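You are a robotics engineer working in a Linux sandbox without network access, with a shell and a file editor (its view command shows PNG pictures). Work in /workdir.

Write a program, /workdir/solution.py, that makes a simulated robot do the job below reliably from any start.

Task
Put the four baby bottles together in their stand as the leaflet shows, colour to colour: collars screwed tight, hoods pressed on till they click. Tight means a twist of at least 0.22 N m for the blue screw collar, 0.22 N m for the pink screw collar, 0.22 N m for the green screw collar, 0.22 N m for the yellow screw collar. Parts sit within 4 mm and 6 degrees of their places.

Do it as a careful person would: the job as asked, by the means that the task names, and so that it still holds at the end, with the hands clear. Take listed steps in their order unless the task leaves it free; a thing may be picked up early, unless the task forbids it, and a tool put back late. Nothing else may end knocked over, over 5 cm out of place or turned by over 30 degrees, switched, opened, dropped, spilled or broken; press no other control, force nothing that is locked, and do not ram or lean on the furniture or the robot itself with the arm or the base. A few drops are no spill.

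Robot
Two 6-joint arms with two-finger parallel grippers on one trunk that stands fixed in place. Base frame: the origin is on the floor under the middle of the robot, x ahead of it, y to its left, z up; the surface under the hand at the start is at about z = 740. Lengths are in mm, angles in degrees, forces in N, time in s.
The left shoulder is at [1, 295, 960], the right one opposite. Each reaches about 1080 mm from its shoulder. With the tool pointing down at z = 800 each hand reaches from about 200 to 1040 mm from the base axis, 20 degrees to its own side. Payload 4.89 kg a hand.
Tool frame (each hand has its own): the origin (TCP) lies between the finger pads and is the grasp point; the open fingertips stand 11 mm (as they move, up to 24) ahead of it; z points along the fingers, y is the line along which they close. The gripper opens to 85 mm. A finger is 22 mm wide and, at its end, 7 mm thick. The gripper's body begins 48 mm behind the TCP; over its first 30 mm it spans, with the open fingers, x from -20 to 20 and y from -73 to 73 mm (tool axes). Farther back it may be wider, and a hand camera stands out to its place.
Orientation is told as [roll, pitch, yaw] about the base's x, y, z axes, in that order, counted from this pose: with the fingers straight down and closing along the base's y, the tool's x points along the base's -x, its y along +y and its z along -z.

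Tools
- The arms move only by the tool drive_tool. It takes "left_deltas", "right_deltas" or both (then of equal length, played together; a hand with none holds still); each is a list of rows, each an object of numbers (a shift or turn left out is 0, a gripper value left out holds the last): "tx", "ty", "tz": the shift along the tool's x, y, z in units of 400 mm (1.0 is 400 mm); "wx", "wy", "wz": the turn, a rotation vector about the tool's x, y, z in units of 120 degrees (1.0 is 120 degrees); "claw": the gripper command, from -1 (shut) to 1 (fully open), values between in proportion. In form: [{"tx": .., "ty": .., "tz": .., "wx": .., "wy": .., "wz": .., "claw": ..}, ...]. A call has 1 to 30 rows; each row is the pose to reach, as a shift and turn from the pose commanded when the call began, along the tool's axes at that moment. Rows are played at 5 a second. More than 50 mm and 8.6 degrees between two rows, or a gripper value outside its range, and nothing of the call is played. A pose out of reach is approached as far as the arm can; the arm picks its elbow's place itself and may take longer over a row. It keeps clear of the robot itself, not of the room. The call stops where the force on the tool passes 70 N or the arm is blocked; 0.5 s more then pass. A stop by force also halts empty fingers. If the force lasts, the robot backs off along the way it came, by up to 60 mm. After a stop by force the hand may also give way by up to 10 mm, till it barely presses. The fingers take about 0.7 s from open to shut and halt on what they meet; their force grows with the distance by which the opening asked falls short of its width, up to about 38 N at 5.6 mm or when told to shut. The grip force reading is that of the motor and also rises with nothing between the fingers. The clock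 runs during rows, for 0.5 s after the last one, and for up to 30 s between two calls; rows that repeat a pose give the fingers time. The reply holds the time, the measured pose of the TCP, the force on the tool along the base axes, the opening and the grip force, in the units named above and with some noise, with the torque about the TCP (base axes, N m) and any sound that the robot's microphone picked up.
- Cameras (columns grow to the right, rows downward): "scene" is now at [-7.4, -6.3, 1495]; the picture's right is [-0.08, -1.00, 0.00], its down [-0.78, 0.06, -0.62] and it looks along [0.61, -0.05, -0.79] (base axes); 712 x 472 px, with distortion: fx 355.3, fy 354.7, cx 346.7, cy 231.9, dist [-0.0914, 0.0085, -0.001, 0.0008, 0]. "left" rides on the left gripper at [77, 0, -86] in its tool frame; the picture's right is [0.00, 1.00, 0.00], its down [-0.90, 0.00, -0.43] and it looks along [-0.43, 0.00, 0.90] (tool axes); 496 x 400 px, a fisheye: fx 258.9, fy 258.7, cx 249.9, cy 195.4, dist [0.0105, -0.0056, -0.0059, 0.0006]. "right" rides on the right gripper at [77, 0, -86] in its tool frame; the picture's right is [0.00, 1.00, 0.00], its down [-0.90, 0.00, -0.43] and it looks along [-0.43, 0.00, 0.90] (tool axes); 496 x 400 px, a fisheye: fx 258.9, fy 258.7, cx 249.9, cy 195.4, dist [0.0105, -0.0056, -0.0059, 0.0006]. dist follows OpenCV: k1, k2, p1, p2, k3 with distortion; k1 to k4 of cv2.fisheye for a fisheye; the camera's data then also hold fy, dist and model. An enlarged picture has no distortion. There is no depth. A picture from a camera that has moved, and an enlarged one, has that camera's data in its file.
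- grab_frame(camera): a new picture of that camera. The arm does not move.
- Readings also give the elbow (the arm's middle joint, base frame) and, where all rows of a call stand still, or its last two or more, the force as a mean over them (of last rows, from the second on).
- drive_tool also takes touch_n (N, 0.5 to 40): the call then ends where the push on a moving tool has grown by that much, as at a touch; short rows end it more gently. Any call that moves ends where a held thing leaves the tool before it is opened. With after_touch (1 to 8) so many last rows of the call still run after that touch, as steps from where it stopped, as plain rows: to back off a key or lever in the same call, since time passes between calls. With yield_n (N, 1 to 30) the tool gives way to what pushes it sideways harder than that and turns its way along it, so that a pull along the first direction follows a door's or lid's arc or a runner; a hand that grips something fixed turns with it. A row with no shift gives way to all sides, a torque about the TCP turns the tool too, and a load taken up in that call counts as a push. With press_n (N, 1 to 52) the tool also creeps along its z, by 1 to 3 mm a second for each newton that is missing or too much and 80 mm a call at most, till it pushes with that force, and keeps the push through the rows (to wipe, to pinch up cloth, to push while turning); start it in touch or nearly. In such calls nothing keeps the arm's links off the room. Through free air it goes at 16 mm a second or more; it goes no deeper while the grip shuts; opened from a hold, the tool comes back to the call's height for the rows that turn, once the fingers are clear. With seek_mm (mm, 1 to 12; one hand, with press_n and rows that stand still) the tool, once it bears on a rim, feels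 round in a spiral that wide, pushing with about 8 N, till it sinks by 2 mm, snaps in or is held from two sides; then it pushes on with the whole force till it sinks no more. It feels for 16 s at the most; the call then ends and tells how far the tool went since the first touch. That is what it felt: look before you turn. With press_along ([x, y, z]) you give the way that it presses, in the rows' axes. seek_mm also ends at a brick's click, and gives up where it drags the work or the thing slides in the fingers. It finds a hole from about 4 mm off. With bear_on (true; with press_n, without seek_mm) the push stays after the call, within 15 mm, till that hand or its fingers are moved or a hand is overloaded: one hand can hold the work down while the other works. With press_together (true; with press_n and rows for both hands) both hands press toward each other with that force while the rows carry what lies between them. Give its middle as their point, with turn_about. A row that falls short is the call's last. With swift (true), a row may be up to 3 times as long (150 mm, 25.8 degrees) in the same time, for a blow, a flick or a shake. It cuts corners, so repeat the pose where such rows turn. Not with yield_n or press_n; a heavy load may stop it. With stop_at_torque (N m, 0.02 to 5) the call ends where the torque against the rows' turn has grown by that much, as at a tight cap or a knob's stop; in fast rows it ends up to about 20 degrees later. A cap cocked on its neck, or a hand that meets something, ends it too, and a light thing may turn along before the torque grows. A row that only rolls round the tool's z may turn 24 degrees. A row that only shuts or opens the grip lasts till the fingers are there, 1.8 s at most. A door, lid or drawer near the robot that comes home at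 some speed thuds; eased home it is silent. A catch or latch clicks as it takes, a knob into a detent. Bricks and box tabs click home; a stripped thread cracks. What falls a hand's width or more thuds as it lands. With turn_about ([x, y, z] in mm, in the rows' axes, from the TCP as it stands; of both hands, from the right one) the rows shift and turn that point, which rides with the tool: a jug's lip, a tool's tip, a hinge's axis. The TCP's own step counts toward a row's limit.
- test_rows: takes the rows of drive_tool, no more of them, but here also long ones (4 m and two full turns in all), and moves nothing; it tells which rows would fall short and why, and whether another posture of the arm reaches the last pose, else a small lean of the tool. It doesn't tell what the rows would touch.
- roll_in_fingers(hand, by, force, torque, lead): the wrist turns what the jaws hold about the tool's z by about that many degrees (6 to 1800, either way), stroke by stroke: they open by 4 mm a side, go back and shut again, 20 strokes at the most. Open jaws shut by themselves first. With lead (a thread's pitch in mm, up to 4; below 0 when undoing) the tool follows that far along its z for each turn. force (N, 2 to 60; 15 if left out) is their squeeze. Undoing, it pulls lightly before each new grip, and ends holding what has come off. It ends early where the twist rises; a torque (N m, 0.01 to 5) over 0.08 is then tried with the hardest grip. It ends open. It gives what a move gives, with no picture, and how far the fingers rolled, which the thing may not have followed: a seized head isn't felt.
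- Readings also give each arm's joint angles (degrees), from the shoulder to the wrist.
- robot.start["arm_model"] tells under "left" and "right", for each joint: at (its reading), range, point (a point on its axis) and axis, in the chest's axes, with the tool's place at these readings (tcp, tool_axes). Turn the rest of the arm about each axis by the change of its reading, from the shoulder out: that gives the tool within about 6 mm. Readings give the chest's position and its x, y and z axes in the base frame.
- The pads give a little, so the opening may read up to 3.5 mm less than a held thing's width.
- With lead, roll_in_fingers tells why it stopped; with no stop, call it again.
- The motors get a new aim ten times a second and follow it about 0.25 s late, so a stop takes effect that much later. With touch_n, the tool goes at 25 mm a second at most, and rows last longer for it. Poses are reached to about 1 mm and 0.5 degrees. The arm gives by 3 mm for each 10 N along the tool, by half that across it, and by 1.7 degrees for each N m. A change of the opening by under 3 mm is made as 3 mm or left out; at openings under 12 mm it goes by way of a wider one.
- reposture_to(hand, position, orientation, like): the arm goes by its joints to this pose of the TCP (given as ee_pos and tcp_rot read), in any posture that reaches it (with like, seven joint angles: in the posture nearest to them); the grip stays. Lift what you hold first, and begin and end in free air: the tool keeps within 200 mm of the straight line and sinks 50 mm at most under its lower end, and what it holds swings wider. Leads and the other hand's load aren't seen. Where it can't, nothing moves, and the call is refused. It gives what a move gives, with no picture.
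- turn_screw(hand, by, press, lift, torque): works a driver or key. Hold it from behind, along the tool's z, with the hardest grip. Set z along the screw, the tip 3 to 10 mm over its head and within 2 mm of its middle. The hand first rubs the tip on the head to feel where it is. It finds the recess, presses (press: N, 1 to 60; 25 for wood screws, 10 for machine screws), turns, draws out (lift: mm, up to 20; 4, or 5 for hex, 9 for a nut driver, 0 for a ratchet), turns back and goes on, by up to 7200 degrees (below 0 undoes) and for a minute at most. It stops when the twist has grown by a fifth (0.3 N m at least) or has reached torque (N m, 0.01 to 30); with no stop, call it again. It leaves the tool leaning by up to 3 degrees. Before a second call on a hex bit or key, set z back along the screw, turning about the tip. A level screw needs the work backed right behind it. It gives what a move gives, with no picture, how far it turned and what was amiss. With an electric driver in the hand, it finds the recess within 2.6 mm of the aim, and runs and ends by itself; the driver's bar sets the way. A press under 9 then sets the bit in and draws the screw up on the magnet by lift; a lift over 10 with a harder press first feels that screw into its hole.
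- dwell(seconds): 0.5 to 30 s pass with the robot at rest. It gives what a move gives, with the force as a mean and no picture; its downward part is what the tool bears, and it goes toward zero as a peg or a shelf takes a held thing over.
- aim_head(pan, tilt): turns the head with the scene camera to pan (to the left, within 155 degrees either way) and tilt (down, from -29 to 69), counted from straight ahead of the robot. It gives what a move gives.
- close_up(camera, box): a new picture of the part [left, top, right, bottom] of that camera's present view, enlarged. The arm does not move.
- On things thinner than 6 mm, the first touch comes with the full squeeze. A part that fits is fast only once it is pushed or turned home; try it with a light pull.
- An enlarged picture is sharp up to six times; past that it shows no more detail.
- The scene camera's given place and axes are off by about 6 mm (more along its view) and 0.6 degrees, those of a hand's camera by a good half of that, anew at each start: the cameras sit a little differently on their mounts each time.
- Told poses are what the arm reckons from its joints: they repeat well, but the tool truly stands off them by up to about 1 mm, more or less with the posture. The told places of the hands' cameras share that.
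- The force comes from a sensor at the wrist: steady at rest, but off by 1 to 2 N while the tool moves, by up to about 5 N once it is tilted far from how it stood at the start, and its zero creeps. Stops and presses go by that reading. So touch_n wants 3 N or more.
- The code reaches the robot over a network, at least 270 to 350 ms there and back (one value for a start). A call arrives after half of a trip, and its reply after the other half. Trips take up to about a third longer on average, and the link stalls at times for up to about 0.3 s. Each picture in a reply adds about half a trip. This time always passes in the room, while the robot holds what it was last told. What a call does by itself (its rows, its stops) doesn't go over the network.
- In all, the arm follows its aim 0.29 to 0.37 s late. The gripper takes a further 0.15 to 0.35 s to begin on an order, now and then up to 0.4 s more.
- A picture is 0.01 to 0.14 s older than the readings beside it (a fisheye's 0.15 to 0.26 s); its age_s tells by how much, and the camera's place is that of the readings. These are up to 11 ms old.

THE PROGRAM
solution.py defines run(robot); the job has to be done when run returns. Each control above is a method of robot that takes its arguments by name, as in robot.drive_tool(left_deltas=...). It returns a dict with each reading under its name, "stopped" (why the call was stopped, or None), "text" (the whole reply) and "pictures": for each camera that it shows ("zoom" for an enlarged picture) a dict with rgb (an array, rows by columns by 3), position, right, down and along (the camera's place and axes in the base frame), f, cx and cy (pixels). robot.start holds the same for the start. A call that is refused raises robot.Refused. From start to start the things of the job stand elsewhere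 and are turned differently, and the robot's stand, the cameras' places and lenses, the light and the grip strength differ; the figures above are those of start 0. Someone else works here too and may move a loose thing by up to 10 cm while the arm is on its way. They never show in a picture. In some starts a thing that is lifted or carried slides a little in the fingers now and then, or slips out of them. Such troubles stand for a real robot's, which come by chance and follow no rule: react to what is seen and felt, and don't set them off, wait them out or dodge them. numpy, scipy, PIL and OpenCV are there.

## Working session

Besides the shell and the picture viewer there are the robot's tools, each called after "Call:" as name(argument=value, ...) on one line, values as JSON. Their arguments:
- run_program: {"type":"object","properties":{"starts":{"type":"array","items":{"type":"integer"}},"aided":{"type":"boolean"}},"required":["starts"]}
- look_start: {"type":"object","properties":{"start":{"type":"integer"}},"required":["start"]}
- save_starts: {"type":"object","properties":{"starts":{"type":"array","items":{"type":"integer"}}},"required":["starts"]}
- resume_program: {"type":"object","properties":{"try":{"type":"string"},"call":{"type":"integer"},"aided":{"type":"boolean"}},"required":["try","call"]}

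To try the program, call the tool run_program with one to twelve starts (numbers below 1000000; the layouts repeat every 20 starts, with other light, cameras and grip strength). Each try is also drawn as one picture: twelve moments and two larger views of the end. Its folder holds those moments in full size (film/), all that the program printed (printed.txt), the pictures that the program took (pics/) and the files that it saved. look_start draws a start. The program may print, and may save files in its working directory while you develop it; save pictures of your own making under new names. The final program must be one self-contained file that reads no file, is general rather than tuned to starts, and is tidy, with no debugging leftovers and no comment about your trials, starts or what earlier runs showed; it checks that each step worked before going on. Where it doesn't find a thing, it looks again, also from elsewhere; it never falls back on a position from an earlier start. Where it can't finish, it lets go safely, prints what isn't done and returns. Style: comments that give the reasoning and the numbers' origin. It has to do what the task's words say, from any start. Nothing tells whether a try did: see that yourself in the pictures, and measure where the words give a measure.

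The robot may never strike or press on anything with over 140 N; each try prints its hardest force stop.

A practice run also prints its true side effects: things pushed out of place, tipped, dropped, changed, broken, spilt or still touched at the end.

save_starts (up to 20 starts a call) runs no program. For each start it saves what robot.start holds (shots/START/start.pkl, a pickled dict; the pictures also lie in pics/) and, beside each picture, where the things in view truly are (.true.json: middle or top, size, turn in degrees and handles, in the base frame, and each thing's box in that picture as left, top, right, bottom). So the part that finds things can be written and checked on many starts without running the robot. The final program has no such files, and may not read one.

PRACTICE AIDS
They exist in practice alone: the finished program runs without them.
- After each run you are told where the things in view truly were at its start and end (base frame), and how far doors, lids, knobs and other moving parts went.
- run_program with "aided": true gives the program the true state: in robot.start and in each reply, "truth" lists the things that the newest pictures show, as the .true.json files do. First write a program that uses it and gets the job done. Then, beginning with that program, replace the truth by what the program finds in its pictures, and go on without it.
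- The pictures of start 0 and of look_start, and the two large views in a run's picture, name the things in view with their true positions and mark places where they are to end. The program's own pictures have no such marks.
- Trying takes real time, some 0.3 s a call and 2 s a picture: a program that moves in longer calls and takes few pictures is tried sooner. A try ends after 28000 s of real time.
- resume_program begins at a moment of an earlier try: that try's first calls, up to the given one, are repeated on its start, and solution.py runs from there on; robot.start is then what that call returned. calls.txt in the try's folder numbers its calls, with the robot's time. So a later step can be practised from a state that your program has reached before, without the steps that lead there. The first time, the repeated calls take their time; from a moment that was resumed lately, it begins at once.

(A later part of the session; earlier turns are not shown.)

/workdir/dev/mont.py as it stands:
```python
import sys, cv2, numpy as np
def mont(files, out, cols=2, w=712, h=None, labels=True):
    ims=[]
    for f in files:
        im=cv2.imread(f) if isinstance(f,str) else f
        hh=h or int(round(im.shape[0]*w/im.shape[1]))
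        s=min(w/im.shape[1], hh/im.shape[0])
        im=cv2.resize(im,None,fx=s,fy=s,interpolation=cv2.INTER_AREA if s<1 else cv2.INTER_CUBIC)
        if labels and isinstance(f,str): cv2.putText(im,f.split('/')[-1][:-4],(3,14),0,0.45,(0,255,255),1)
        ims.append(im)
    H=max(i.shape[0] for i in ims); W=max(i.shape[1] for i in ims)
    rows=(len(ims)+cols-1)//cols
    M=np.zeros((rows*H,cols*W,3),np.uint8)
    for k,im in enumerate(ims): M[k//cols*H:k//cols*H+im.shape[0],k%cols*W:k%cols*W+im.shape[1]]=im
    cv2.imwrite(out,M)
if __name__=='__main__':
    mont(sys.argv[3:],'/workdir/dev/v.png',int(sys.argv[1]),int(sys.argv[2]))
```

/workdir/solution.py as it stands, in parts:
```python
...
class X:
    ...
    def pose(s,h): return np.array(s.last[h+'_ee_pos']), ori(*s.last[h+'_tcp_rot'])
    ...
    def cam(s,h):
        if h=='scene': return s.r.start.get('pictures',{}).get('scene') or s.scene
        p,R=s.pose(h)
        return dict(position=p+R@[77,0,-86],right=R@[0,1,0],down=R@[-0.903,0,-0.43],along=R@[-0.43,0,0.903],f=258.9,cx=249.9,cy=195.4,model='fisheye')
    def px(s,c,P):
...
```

View /workdir/dev/v.png

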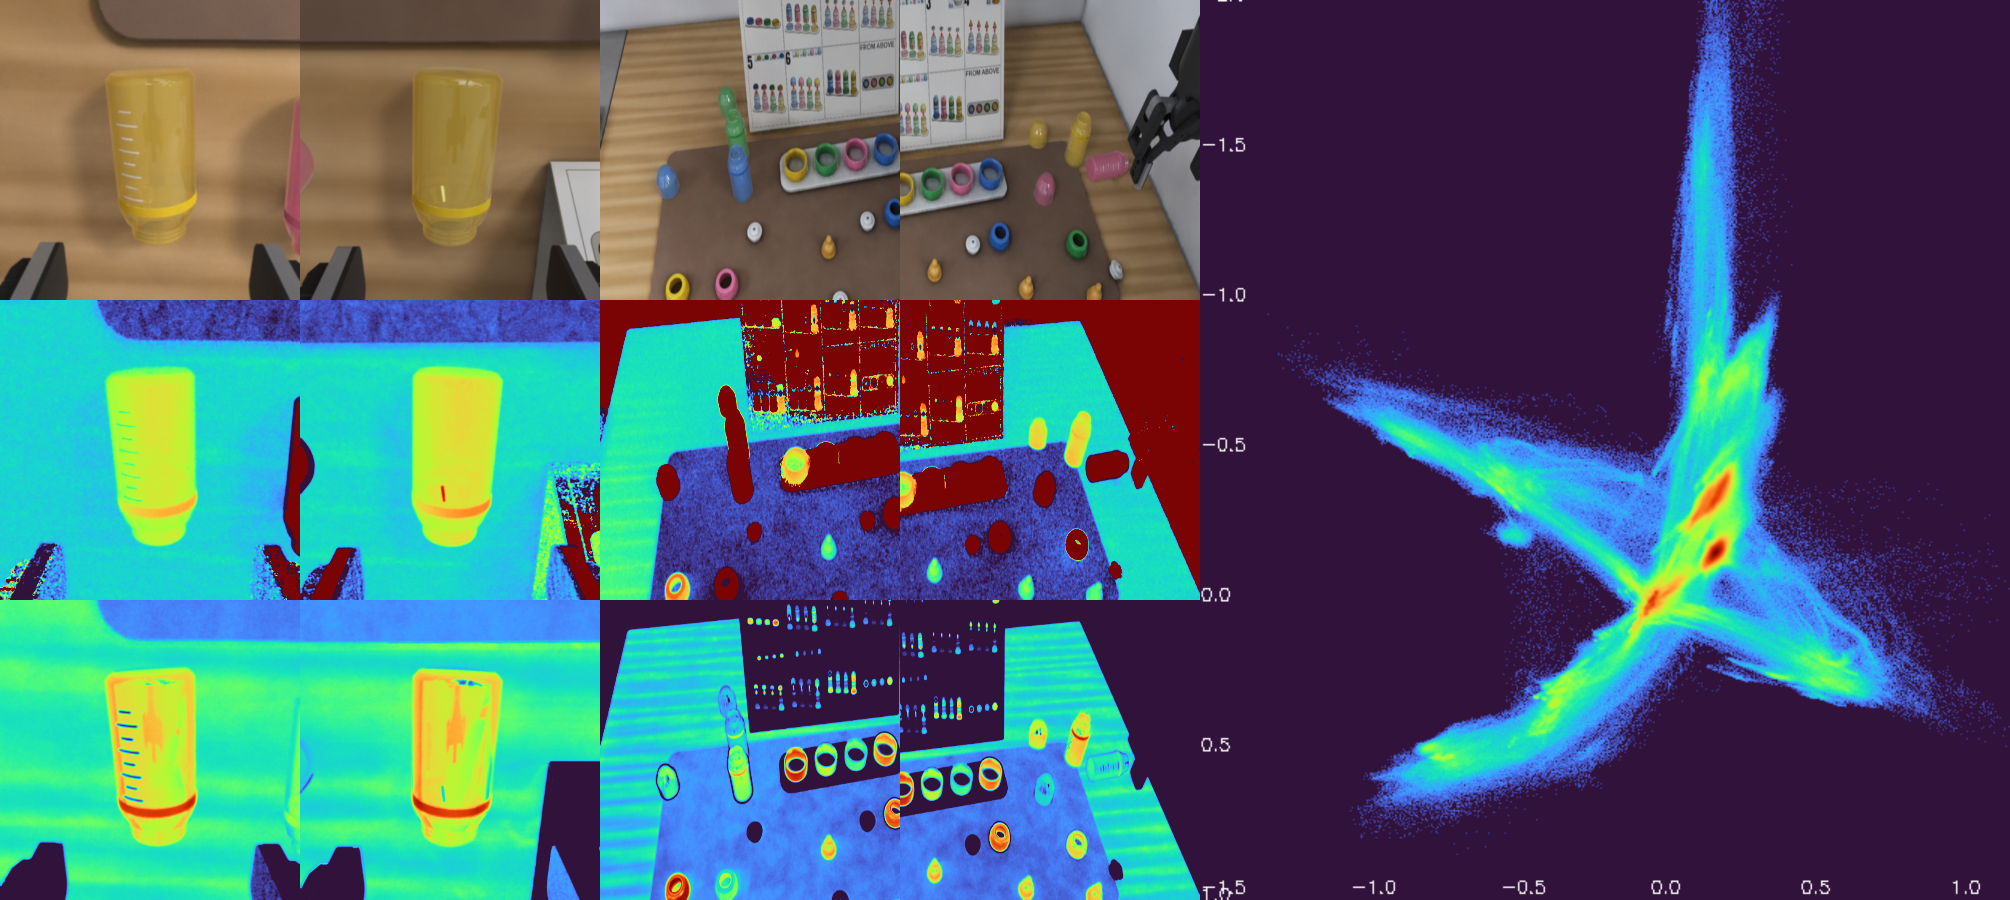

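```bash
cd /workdir; mkdir -p dev/src
cat > dev/src/a_base.py <<'E'
"""Assemble four baby bottles in their stand: bottles, vents, teats, collars, hoods.

The head camera maps the table. Each hand's camera is calibrated on the stand and then
measures every part before the grasp, in the fingers and on its seat. All parts are
round, so a pose is a point and an axis. Lengths are in mm, angles in degrees.
"""
from dataclasses import dataclass, replace
from itertools import combinations, product

import cv2
import numpy as np
from scipy.optimize import least_squares
from scipy.spatial.transform import Rotation

UP = np.array([0.0, 0.0, 1.0])
AHEAD = np.array([1.0, 0.0, 0.0])
HANDS = ("left", "right")
COLOURS = ("blue", "pink", "green", "yellow")  # the rings' order along the stand (leaflet)
TABLE_Z = 740.0  # from the task; the stand's measured height corrects it
MAT = 7.0        # thickness of the mat
PLATE = 10.0     # thickness of the stand's plate, on which the bottles stand
PITCH = 78.0     # from ring to ring


def unit(v):
    return np.asarray(v, float) / (np.linalg.norm(v) + 1e-12)


def cross(a, b):
    return np.array([a[1] * b[2] - a[2] * b[1], a[2] * b[0] - a[0] * b[2], a[0] * b[1] - a[1] * b[0]])


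def angle(a, b):
    return float(np.degrees(np.arccos(np.clip(unit(a) @ unit(b), -1, 1))))


def turn(vector):
    """Rotation matrix of a rotation vector given in degrees."""
    return cv2.Rodrigues(np.radians(np.asarray(vector, float)))[0]


def turn_of(matrix):
    return np.degrees(Rotation.from_matrix(matrix).as_rotvec())


def swing(a, b):
    """The shortest rotation that takes direction a to direction b."""
    pivot = cross(a, b)
    return turn((unit(pivot) if np.linalg.norm(pivot) > 1e-9 else frame(a)[:, 0]) * angle(a, b))


def frame(z, x=None):
    """Axes (as columns) with the given z, and x as near to the given one as can be."""
    z = unit(z)
    if x is None:
        x = AHEAD if abs(z[0]) < 0.9 else UP
    x = unit(x - z * (x @ z))
    return np.column_stack([x, cross(z, x), z])


def leaning(tilt, heading):
    """The direction that leans from straight up by tilt, toward the compass heading."""
    t, h = np.radians([tilt, heading])
    return np.array([np.sin(t) * np.cos(h), np.sin(t) * np.sin(h), np.cos(t)])


@dataclass
class Shape:
    """A turned part. Radii and heights were measured in enlarged side views of the parts."""
    pieces: list       # convex sections from the bottom up, each a list of (radius, height)
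    marks: tuple = ()  # circles on its top that show as sharp edges
    hole: tuple = ()   # (radius seen from above, radius seen from below) of a through hole
    rests: tuple = ()  # tilts, other than upright, at which it can lie after a fall

    def __post_init__(self):
        self.outline = np.array([p for piece in self.pieces for p in piece], float)
        self.radius, self.height = self.outline.max(axis=0)


SHAPES = {
    "ring": Shape([[(29.5, 0), (29.5, 21), (28.7, 22)]], hole=(25.5, 25.5)),
    "bottle": Shape([[(21, 0), (24, 4), (24, 76), (20, 87)], [(16.6, 87), (17, 98), (16, 100)]],
                    rests=(90,)),
    "vent": Shape([[(12, 0), (13.4, 1.5), (13.4, 9)], [(17, 9), (17, 13)], [(10, 13), (10, 16), (8, 18)]],
                  marks=((3.5, 18),), rests=(65, 145, 180)),
    "teat": Shape([[(16.5, 0), (16.5, 3)], [(13, 3), (12.5, 11), (10, 17), (5.5, 22)],
                   [(4.5, 22), (5.5, 31), (4.2, 34.5), (1.5, 36)]], rests=(110,)),
    "collar": Shape([[(23.5, 0), (24.1, 0.8), (24.1, 11.5), (23.5, 12)], [(21, 12), (21, 19.5), (19.5, 21)]],
                    marks=((13.5, 21),), hole=(13.5, 18), rests=(90, 110, 180)),
    "hood": Shape([[(24, 0), (24, 29.5), (15, 43.5), (12, 46)]], rests=(90, 123, 180)),
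}
# Height of each part's bottom over the stand's plate in the finished bottle.
SEAT = {"ring": 0.0, "bottle": 0.0, "vent": 91.0, "teat": 104.0, "collar": 89.5, "hood": 102.0}


@dataclass(eq=False)
class Part:
    kind: str
    colour: str       # its class in the pictures: one of COLOURS, "white" or "amber"
    pos: np.ndarray   # the middle of its bottom
    axis: np.ndarray  # from its bottom to its top

    @property
    def shape(self):
        return SHAPES[self.kind]

    @property
    def centre(self):
        return self.at(self.shape.height / 2)

    @property
    def tilt(self):
        return angle(self.axis, UP)

    @property
    def lowest(self):
        radius, height = self.shape.outline.T
        return self.pos[2] + np.min(height * self.axis[2] - radius * np.hypot(*self.axis[:2]))

    def at(self, height):
        return self.pos + height * self.axis

    def moved(self, shift, rotation=np.eye(3)):
        return replace(self, pos=shift + rotation @ self.pos, axis=rotation @ self.axis)

    def resting(self, xy, floor, axis):
        """The same part with this axis, its centre over xy and its lowest point on floor."""
        part = replace(self, pos=np.zeros(3), axis=axis)
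        return part.moved(np.r_[xy[:2] - part.centre[:2], floor - part.lowest])

    def circles(self, outline, count=64):
        """Points on the circles (radius, height) about its axis, one circle after the other."""
        phase = np.linspace(0, 2 * np.pi, count, endpoint=False)
        spokes = np.column_stack([np.cos(phase), np.sin(phase)]) @ frame(self.axis)[:, :2].T
        return np.concatenate([self.at(height) + radius * spokes for radius, height in outline])

    def __str__(self):
        return f"{self.colour} {self.kind}" if self.colour in COLOURS else self.kind


def new_part(kind, colour, pos=(0, 0, 0), axis=UP):
    colour = {"vent": "white", "teat": "amber"}.get(kind, colour)
    return Part(kind, colour, np.array(pos, float), axis)


E
cat > dev/src/b_vision.py <<'E'
# ---------------------------------------------------------------------------- pictures

# Each colour class is a line in the plane (ln R/G, ln B/G) of white-balanced pictures,
# read off their histogram; shade and translucence move a colour along its line.
PALETTE = {
    "mat": [(0.18, -0.12), (0.28, -0.22)],
    "wood": [(0.14, -0.26), (0.31, -0.49)],
    "white": [(-0.04, 0.04), (0.04, -0.06)],
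    "amber": [(0.27, -0.67), (0.48, -1.20)],
    "yellow": [(0.08, -0.42), (0.17, -0.70), (0.20, -2.50)],
    "green": [(-0.18, -0.18), (-1.50, -0.85)],
    "blue": [(-0.22, 0.22), (-0.50, 0.45), (-1.30, 0.75)],
    "pink": [(0.28, 0.08), (1.20, 0.45)],
}
CLASS = {name: index for index, name in enumerate([*PALETTE, "dark"])}
MAT_CHROMA = np.array([0.215, -0.155])  # the mat against the stand's white plate


def palette_table():
    """Nearest class for each chroma from -2.56 to 2.56 in steps of 0.01."""
    nearness = []
    for line in PALETTE.values():
        canvas = np.ones((512, 512), np.uint8)
        cv2.polylines(canvas, [np.int32(np.round(np.array(line) * 100 + 256))], False, 0)
        nearness.append(cv2.distanceTransform(canvas, cv2.DIST_L2, cv2.DIST_MASK_PRECISE))
    return np.argmin(nearness, axis=0).astype(np.uint8)


CLASS_OF_CHROMA = palette_table()


class Camera:
    """What has been learnt about one camera: its colour cast and its true place on its mount."""

    def __init__(self):
        self.cast = np.zeros(2)
        self.error = np.zeros(6)  # shift (mm) and turn (degrees) in its own axes


class View:
    """An enlarged, hence undistorted, picture with its camera's corrected pose."""

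    def __init__(self, picture, camera):
        self.camera = camera
        self.raw = cv2.GaussianBlur(np.asarray(picture["rgb"], np.float32), (0, 0), 0.9) + 1
        self.size = np.array(self.raw.shape[1::-1])
        self.f, self.middle = picture["f"], np.array([picture["cx"], picture["cy"]])
        axes = np.column_stack([picture[name] for name in ("right", "down", "along")])
        self.told = np.array(picture["position"], float), Rotation.from_matrix(axes).as_matrix()
        self.hidden = np.zeros(self.raw.shape[:2], np.uint8)  # where the robot is in the way
        self.locate()
        self.classify()

    def locate(self, error=None):
        error = self.camera.error if error is None else error
        self.eye = self.told[0] + self.told[1] @ error[:3]
        self.axes = self.told[1] @ turn(error[3:])
        return self

    def classify(self):
        rgb = self.raw / np.float32(np.exp([self.camera.cast[0], 0, self.camera.cast[1]]))
        self.chroma = np.log(rgb[..., ::2] / rgb[..., 1:2])
        self.value = rgb.max(axis=2)
        cell = np.clip(self.chroma * 100 + 256.5, 0, 511).astype(int)
        self.label = CLASS_OF_CHROMA[cell[..., 1], cell[..., 0]]
        # Under 30 of 255 the chroma is noise; the fingers are greys darker than 70.
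        self.label[self.value < np.where(self.label == CLASS["white"], 70, 30)] = CLASS["dark"]
        # Edges are sought mostly in colour, since shadows and grain are edges of brightness.
        self.tones = rgb @ np.float32([[0.17, 1.5, 0], [0.17, -1.5, -1.5], [0.17, 0, 1.5]])

    def pixel(self, points):
        local = (points - self.eye) @ self.axes
        return self.middle + self.f * local[..., :2] / np.maximum(local[..., 2:], 1.0)

    def point(self, pixels, z):
        """Where the rays through these pixels meet the level z."""
        flat = (np.asarray(pixels, float) - self.middle) / self.f
        rays = flat @ self.axes[:, :2].T + self.axes[:, 2]
        return self.eye + rays * (z - self.eye[2]) / np.minimum(rays[..., 2:], -1e-3)

    def scale(self, point):
        """Pixels per mm at this point."""
        return self.f / max((point - self.eye) @ self.axes[:, 2], 1.0)

    def sample(self, image, pixels, outside=0, mode=cv2.INTER_LINEAR):
        grid = np.float32(pixels if pixels.ndim == 3 else pixels[None])
        found = cv2.remap(image, grid, None, mode, borderValue=outside)
        return found if pixels.ndim == 3 else found[0]

    def is_hidden(self, pixels):
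        return self.sample(self.hidden, pixels, 1, cv2.INTER_NEAREST) > 0

    def paint(self, canvas, points, origin=0, value=1):
        """Fill the picture of the convex hull of these points."""
        pixels = np.clip(self.pixel(points) - origin, -4000, 4000)
        cv2.fillConvexPoly(canvas, cv2.convexHull(np.int32(pixels * 16)), value, cv2.LINE_8, 4)

    def paint_part(self, canvas, part, origin=0, grow=0.0):
        for piece in part.shape.pieces:
            self.paint(canvas, part.circles([(r + grow, z) for r, z in piece], 24), origin)


# ---------------------------------------------------------------------------- finding parts

def match(view, own, against, guess, area):
    """Slide the guessed part's silhouette over the box `area`. Returns (quality, part).

    Quality is the share of the silhouette in the part's colour, less the share that is
    plainly something else, less the share of a band around it that has the colour too.
    """
    scale = view.scale(guess.centre)
    band = max(2, round(4 * scale))
    outline = view.pixel(guess.circles(guess.shape.outline, 16))
    low = np.floor(outline.min(axis=0)).astype(int) - 2 * band
    size = np.ceil(outline.max(axis=0)).astype(int) + 2 * band - low
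    if size.max() > 1.5 * view.size.max():
        return -1.0, guess
    body = np.zeros(size[::-1], np.float32)
    view.paint_part(body, guess, low)
    near = cv2.dilate(body, np.ones((3, 3)))
    around = cv2.dilate(near, cv2.getStructuringElement(cv2.MORPH_ELLIPSE, (2 * band + 1,) * 2)) - near
    around /= around.sum()
    if guess.shape.hole:
        from_above = (view.eye - guess.centre) @ guess.axis > 0
        mouth, depth = guess.shape.hole[not from_above], guess.shape.height
        ends = [np.zeros_like(body), np.zeros_like(body)]
        for end, height in zip(ends, (0, depth)):
            wide = mouth if (height > 0) == from_above else max(guess.shape.hole)
            view.paint(end, guess.circles([(wide, height)], 24), low)
        body *= 1 - ends[int(from_above)] * (ends[0] if guess.kind == "ring" else 1)
        through = ends[0] * ends[1]
        around += 0.5 * through / max(through.sum(), 0.1 * body.sum())
    corner = np.array(area[:2]) - size // 2
    extent = tuple(int(v) for v in np.array(area[2:]) + size)
    crop = np.float32([[1, 0, -corner[0]], [0, 1, -corner[1]]])
    own, against = (cv2.warpAffine(image, crop, extent, flags=cv2.INTER_NEAREST) for image in (own, against))
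    quality = (cv2.matchTemplate(own - against, body / max(body.sum(), 1), cv2.TM_CCORR)
               - cv2.matchTemplate(own, around, cv2.TM_CCORR))
    _, best, _, where = cv2.minMaxLoc(quality)
    centre = view.point(view.pixel(guess.centre) + corner + where - low, guess.centre[2])
    return best, guess.moved(centre - guess.centre)


def resting_axes(kind):
    """Upright first, then every way in which the part may lie."""
    step = 15 if kind == "bottle" else 30
    return [UP] + [leaning(tilt, heading) for tilt in SHAPES[kind].rests
                   for heading in (range(0, 360, step) if tilt < 180 else [0])]


def candidates(view, colour, kinds, floor, ignore=None):
    """All (quality, part) that could explain a patch of this colour, best first.

    floor(xy) is the height that a part rests on; pixels in `ignore` count for nothing.
    """
    known = view.hidden == 0 if ignore is None else (view.hidden | ignore) == 0
    patch = (view.label == CLASS[colour]) & known
    ground = np.isin(view.label, (CLASS["mat"], CLASS["wood"]))
    # Bare ground inside a silhouette refutes it; another colour may just stand in front.
    against = np.float32(np.where(ground, 1.0, 0.25) * (known & ~patch))
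    count, regions, boxes, middles = cv2.connectedComponentsWithStats(np.uint8(patch))
    found = []
    for index in range(1, count):
        spot = view.point(middles[index], TABLE_Z + 25)
        if boxes[index, 4] < 120 * view.scale(spot) ** 2:  # a fifth of a vent seen on edge
            continue
        # A collar's bore has the collar's colour, but is far darker than its outside.
        own = np.float32(patch & (view.value > 0.5 * np.median(view.value[regions == index])))
        for kind in kinds:
            blank = new_part(kind, colour)
            for axis in resting_axes(kind):
                height = blank.resting(spot, floor(spot), axis).centre[2]
                guess = blank.resting(view.point(middles[index], height), floor(spot), axis)
                quality, part = match(view, own, against, guess, boxes[index, :4])
                # Parts stand upright unless they have fallen, so a tie goes to upright.
                found.append((quality - (0 if axis is UP else 0.06), part))
                if axis is UP and quality > 0.86:
                    break
    return sorted(found, key=lambda item: -item[0])


# ---------------------------------------------------------------------------- measuring parts

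def edge_points(view, part):
    """Points on the part's silhouette and marks: (points, outward normals, on silhouette)."""
    spacing = max(2.5, 1.2 * view.scale(part.centre))
    loops = [(part.circles(piece), True) for piece in part.shape.pieces]
    if (view.eye - part.at(part.shape.height)) @ part.axis > 0.3 * np.linalg.norm(view.eye - part.centre):
        loops += [(part.circles([mark]), False) for mark in part.shape.marks]
    hulls = []
    for points, _ in loops:
        pixels = view.pixel(points)
        order = cv2.convexHull(np.float32(pixels), returnPoints=False)[:, 0]
        sides = np.roll(pixels[order], -1, axis=0) - pixels[order]
        lengths = np.linalg.norm(sides, axis=1) + 1e-9
        hulls.append((points[order], pixels[order], sides[:, ::-1] * [1, -1] / lengths[:, None], lengths))
    result = []
    for index, (corners, _, normals, lengths) in enumerate(hulls):
        outer = loops[index][1]
        ends = np.cumsum(lengths)
        along = np.arange(0, ends[-1], min(spacing, ends[-1] / 30))
        side = np.minimum(np.searchsorted(ends, along, side="right"), len(ends) - 1)
        share = 1 - (ends[side] - along) / lengths[side]
        points = corners[side] + share[:, None] * (np.roll(corners, -1, axis=0) - corners)[side]
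        keep = np.ones(len(points), bool)
        for other, (_, pixels, walls, _) in enumerate(hulls[:len(part.shape.pieces)]):
            if outer and other != index:
                keep &= (view.pixel(points) @ walls.T - np.sum(pixels * walls, axis=1)).max(axis=1) > 0
        result.append((points[keep], normals[side][keep], np.full(keep.sum(), outer)))
    return [np.concatenate(column) for column in zip(*result)]


def seek_edges(view, own, pixels, normals, outer, reach, coarse):
    """Offset of the best edge along each normal within `reach` pixels, and trust in it."""
    step = max(reach / 12, 0.4)
    steps = step * np.arange(-20, 21)
    rays = pixels[:, None] + steps[None, :, None] * normals[:, None]
    across = normals[:, None, ::-1] * [1, -1]
    tones = sum(view.sample(view.tones, rays + k * across) for k in (-1.2, 0, 1.2)) / 3
    lag = 1 if step > 0.8 else 2
    edge = np.linalg.norm(np.roll(tones, -lag, axis=1) - np.roll(tones, lag, axis=1), axis=2)
    # How far the part's own colour falls off from seven steps inside to seven outside.
    total = np.cumsum(view.sample(own, rays), axis=1)
    fall = (2 * total - np.roll(total, 7, axis=1) - np.roll(total, -7, axis=1)) / 7
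    fall = np.where(outer[:, None], np.clip(fall, 0, 1), 1.0)
    score = np.minimum(edge, 12) * fall ** 2 if coarse else edge * (0.15 + fall)
    best = np.argmax(score * np.exp(-(steps / reach) ** 2) * (np.abs(steps) <= 12 * step), axis=1)
    best = np.clip(best, 8, 32)
    rows = np.arange(len(best))
    if not coarse:
        best += np.argmax([edge[rows, best + k] for k in (-1, 0, 1)], axis=0) - 1
    before, peak, after = (edge[rows, best + k] for k in (-1, 0, 1))
    between = np.clip(0.5 * (before - after) / np.minimum(before + after - 2 * peak, -1e-6), -0.5, 0.5)
    trust = np.minimum(peak / 8, 1) * np.minimum(fall[rows, best] * 2 + (0 if coarse else 0.2), 1)
    return steps[best] + step * between, trust


def fit(part, views, loose=(15, 15, 15), tilt=30.0, search=6.0, above=-1.0):
    """Move the part till its edges lie on those in the views. Returns (part, support).

    `loose` (mm along the base axes) and `tilt` say how far the given pose may be wrong,
    `search` (mm) how far off the edges may be. Edges under the height `above` on the part
    are left out. Support is the share of the visible edge that was found in place.
    """
    start, support = part, 0.0
    owns = [cv2.GaussianBlur(np.float32(view.label == CLASS[part.colour]), (0, 0), 1) for view in views]
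    stiffness = np.diag(1 / np.square([*loose, *[np.radians(tilt)] * 3]))
    for reach in [r for r in (12, 12, 6, 6, 6, 3, 3, 3) if r <= search] + [1.5] * 3 + [0.8] * 3:
        normal = stiffness.copy()
        pull = stiffness @ np.r_[start.centre - part.centre, cross(part.axis, start.axis)]
        agree = []
        for view, own in zip(views, owns):
            points, normals, outer = edge_points(view, part)
            pixels, scale = view.pixel(points), view.scale(part.centre)
            seen = ~view.is_hidden(pixels) & ((points - part.pos) @ part.axis > above)
            if seen.sum() < 12:
                continue
            points, normals, pixels = points[seen], normals[seen], pixels[seen]
            span = max(reach * scale, 3.0)
            offset, trust = seek_edges(view, own, pixels, normals, outer[seen], span, reach > 2)
            # Pixels along the normal per mm of each point's motion, then per change of pose.
            depth = (points - view.eye) @ view.axes[:, 2]
            local = np.column_stack([view.f * normals, -np.sum(normals * (pixels - view.middle), axis=1)])
            slope = local @ view.axes.T / depth[:, None]
            slope = np.hstack([slope, np.cross(points - part.centre, slope)])
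            # Neighbouring points share their errors, so they count as 25 good to 0.1 mm.
            weight = trust / (1 + (offset / (0.3 * span)) ** 2) * 25 / len(points)
            weight /= max(0.1 * scale, 0.3, 0.06 * span) ** 2
            normal += slope.T @ (slope * weight[:, None])
            pull += slope.T @ (offset * weight)
            agree.append(np.mean(trust * np.exp(-(offset / max(0.45 * scale, 1.2)) ** 2)))
        if not agree:
            return start, 0.0
        change = np.linalg.solve(normal, pull)
        change /= max(1, np.linalg.norm(change[3:]) / 0.2, np.linalg.norm(change[:3]) / 15)
        rotation = turn(np.degrees(change[3:]))
        part = part.moved(part.centre + change[:3] - rotation @ part.centre, rotation)
        support = float(np.mean(agree))
    return part, support


E
cat > dev/vlib.py <<'E'
import pickle,glob,sys,time
src=''.join(open(f).read() for f in sorted(glob.glob('/workdir/dev/src/[a-y]_*.py')))
exec(compile(src,'src','exec'))
sys.path.insert(0,'/workdir/dev')
from mont import mont
np.set_printoptions(precision=2,suppress=True,linewidth=200)
def load(path):
    P=pickle.load(open(path,'rb')); cams={c:Camera() for c in('scene','left','right')}
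    V=[View(p,cams[p['cam']]) for p in P]
    for v,p in zip(V,P): v.p=p; v.tag=p['tag']
    V=[v for v in V if 'dist' not in v.p]
    st=np.array([t for t in P[0]['truth'] if 'stand' in t['name']][0]['centre'])
    for c,cam in cams.items():
        g=np.array([st+[dx,dy,-16] for dx in(-70,-110,-150) for dy in range(-300,300,10)]); s=[]
        for v in V:
            if v.camera is cam:
                u=v.pixel(g); ok=~v.is_hidden(u)&(v.sample(v.value,u)>35); s+=list(v.sample(v.chroma,u)[ok])
        if len(s)>3: cam.cast=np.median(s,0)-MAT_CHROMA
    for v in V: v.classify()
    return V
PAL=np.array([(70,90,120),(90,170,210),(255,255,255),(0,120,255),(0,255,255),(0,200,0),(255,100,0),(200,100,255),(0,0,0)],'u1')
def bgr(v): return np.clip(v.raw[...,::-1],0,255).astype('u1').copy()
def draw(v,parts,im=None,S=1,col=(0,0,255)):
    im=bgr(v) if im is None else im
    if S!=1: im=cv2.resize(im,None,fx=S,fy=S,interpolation=cv2.INTER_CUBIC)
    for p in parts:
        pts,_,_=edge_points(v,p); u=v.pixel(pts)
        for q,h in zip(u,v.is_hidden(u)): cv2.circle(im,tuple(int(round(k)) for k in np.clip((q+.5)*S-.5,-5,5000)),1 if S>1 or v.scale(p.centre)>2 else 0,(255,0,255) if h else col,-1)
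    return im
def crop(v,part,im,S=1,pad=1.15,out=300):
    u=v.pixel(part.circles(part.shape.outline,16)); c=(u.min(0)+u.max(0))/2*S; k=(u.max(0)-u.min(0)).max()/2*pad*S
    return cv2.warpAffine(im,np.float32([[out/2/k,0,out/2-c[0]*out/2/k],[0,out/2/k,out/2-c[1]*out/2/k]]),(out,out),flags=cv2.INTER_AREA)
def tpart(t):
    n=t['name']; kind='hood' if 'hood' in n else 'collar' if 'collar' in n else 'vent' if 'vent' in n else 'teat' if 'teat' in n else 'bottle' if 'baby' in n else 'stand'
    if kind=='stand': return None
    p=new_part(kind,n.split()[0]); return p.moved(np.array(t['centre'])-p.centre)
E
cat > dev/t1.py <<'E'
exec(open('/workdir/dev/vlib.py').read())
ims=[];labs=[]
for s in (20,22,24,27,29,38):
    for v in load(f'runs/010_start{s}/pics.pkl'):
        if v.tag.startswith('hover'):
            t=v.p['thing']; tp=tpart(t); t0=time.time()
            C=[c for c in candidates(v,tp.colour,[tp.kind],lambda xy:747) if np.linalg.norm(c[1].centre-tp.centre)<40]; t1=time.time()
            if not C: print(s,v.tag,'none'); continue
            p,sup=fit(C[0][1],[v])
            print(s,v.tag[6:],'q%.2f'%C[0][0],'tilt %.0f->%.1f (%d)'%(C[0][1].tilt,p.tilt,t['tilt']),p.centre-tp.centre,'sup %.2f'%sup,'%.2f %.2f'%(t1-t0,time.time()-t1))
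            ims.append(crop(v,p,draw(v,[p]),out=210))
        if v.tag=='tile' and s in(20,24,38): labs.append(PAL[v.label])
mont(ims,'dev/v.png',9,210); mont(labs,'dev/w.png',3,600)
E
python3 dev/t1.py
```

```text
20 blue bottle hood q0.78 tilt 0->29.0 (12) [  7.09  -3.33 -14.46] sup 0.38 0.78 0.02
20 air vent q0.96 tilt 0->3.2 (28) [-0.19 -2.2  -2.91] sup 0.77 0.39 0.02
20 air vent q0.97 tilt 0->1.4 (0) [ 1.21 -2.47 -3.06] sup 0.90 0.01 0.02
20 yellow baby bottle q0.62 tilt 90->83.2 (90) [ 3.76  1.72 -2.99] sup 0.31 0.45 0.03
20 pink baby bottle q0.69 tilt 90->88.0 (90) [0.94 1.42 3.31] sup 0.71 0.44 0.03
20 teat q0.92 tilt 0->0.4 (0) [0.32 2.02 5.91] sup 0.94 0.01 0.02
22 blue bottle hood q0.78 tilt 0->29.8 (10) [  8.59   1.95 -17.99] sup 0.39 0.56 0.02
22 air vent q0.94 tilt 0->24.1 (24) [ 2.97  1.22 -3.99] sup 0.88 0.36 0.02
22 green baby bottle q0.96 tilt 0->0.3 (0) [1.41 1.7  0.93] sup 0.90 0.01 0.02
22 air vent q0.83 tilt 145->160.1 (22) [ 2.06 -2.58 -1.58] sup 0.80 0.50 0.02
22 teat q0.77 tilt 0->3.1 (22) [ 3.79 -0.88  7.25] sup 0.78 0.15 0.02
22 air vent q0.78 tilt 145->156.2 (34) [ 3.14 -3.42 -7.38] sup 0.50 0.29 0.02
24 blue baby bottle q0.67 tilt 90->84.3 (90) [-0.04 -0.25 -5.62] sup 0.63 0.76 0.03
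24 green baby bottle q0.62 tilt 90->84.0 (90) [-0.07 -0.81 -7.19] sup 0.53 0.58 0.04
24 air vent q0.95 tilt 0->23.7 (23) [-1.99 -0.61 -1.7 ] sup 0.87 0.48 0.03
24 yellow baby bottle q0.75 tilt 90->83.5 (90) [ 4.3   1.63 -0.78] sup 0.23 0.54 0.04
24 blue screw collar q0.97 tilt 0->1.0 (0) [1.29 1.24 5.1 ] sup 0.93 0.03 0.03
24 air vent q0.97 tilt 0->1.3 (0) [1.75 1.03 1.98] sup 0.88 0.53 0.03
27 teat q0.72 tilt 0->2.0 (19) [-2.09  0.27  3.89] sup 0.75 0.19 0.03
27 blue bottle hood q0.73 tilt 0->3.8 (0) [ -2.57  -1.27 -16.72] sup 0.54 0.65 0.02
27 air vent q0.88 tilt 0->1.8 (0) [-4.71  0.18 -5.81] sup 0.89 0.51 0.03
27 teat q0.97 tilt 0->0.5 (0) [-1.3  -0.28  9.77] sup 0.91 0.02 0.03
27 blue screw collar q0.89 tilt 0->0.5 (0) [-0.87  0.58  8.28] sup 0.93 0.03 0.03
27 teat q0.93 tilt 0->0.4 (0) [-1.21  0.49  9.42] sup 0.94 0.02 0.03
29 pink screw collar q0.98 tilt 0->0.5 (0) [-0.49  1.7  -0.22] sup 0.95 0.02 0.02
29 teat q-0.05 tilt 0->0.9 (0) [-1.45  1.7   0.93] sup 0.62 0.13 0.02
29 teat q0.50 tilt 0->0.2 (0) [-0.46  1.79 -0.04] sup 0.82 0.28 0.02
29 blue screw collar q0.95 tilt 0->1.0 (0) [ 1.59 -1.21 -0.83] sup 0.93 0.02 0.03
29 air vent q0.94 tilt 0->1.0 (0) [ 3.01 -0.65 -4.28] sup 0.89 0.01 0.02
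29 air vent q0.93 tilt 0->0.7 (0) [ 2.37 -0.85 -4.25] sup 0.89 0.01 0.02
38 air vent q0.90 tilt 0->6.5 (28) [-6.11  0.09 -4.47] sup 0.75 0.36 0.02
38 blue bottle hood q0.58 tilt 0->5.5 (0) [ -3.36   0.85 -17.95] sup 0.45 0.53 0.02
38 air vent q0.92 tilt 0->1.5 (0) [-5.38  0.91 -4.2 ] sup 0.88 0.02 0.02
38 teat q0.72 tilt 0->20.9 (20) [  6.49  -1.49 -15.96] sup 0.59 0.14 0.02
38 air vent q0.87 tilt 0->0.8 (0) [-0.14  5.5  -6.8 ] sup 0.88 0.01 0.02
38 teat q0.79 tilt 0->0.6 (0) [-1.05  4.99 -2.67] sup 0.90 0.14 0.02
```

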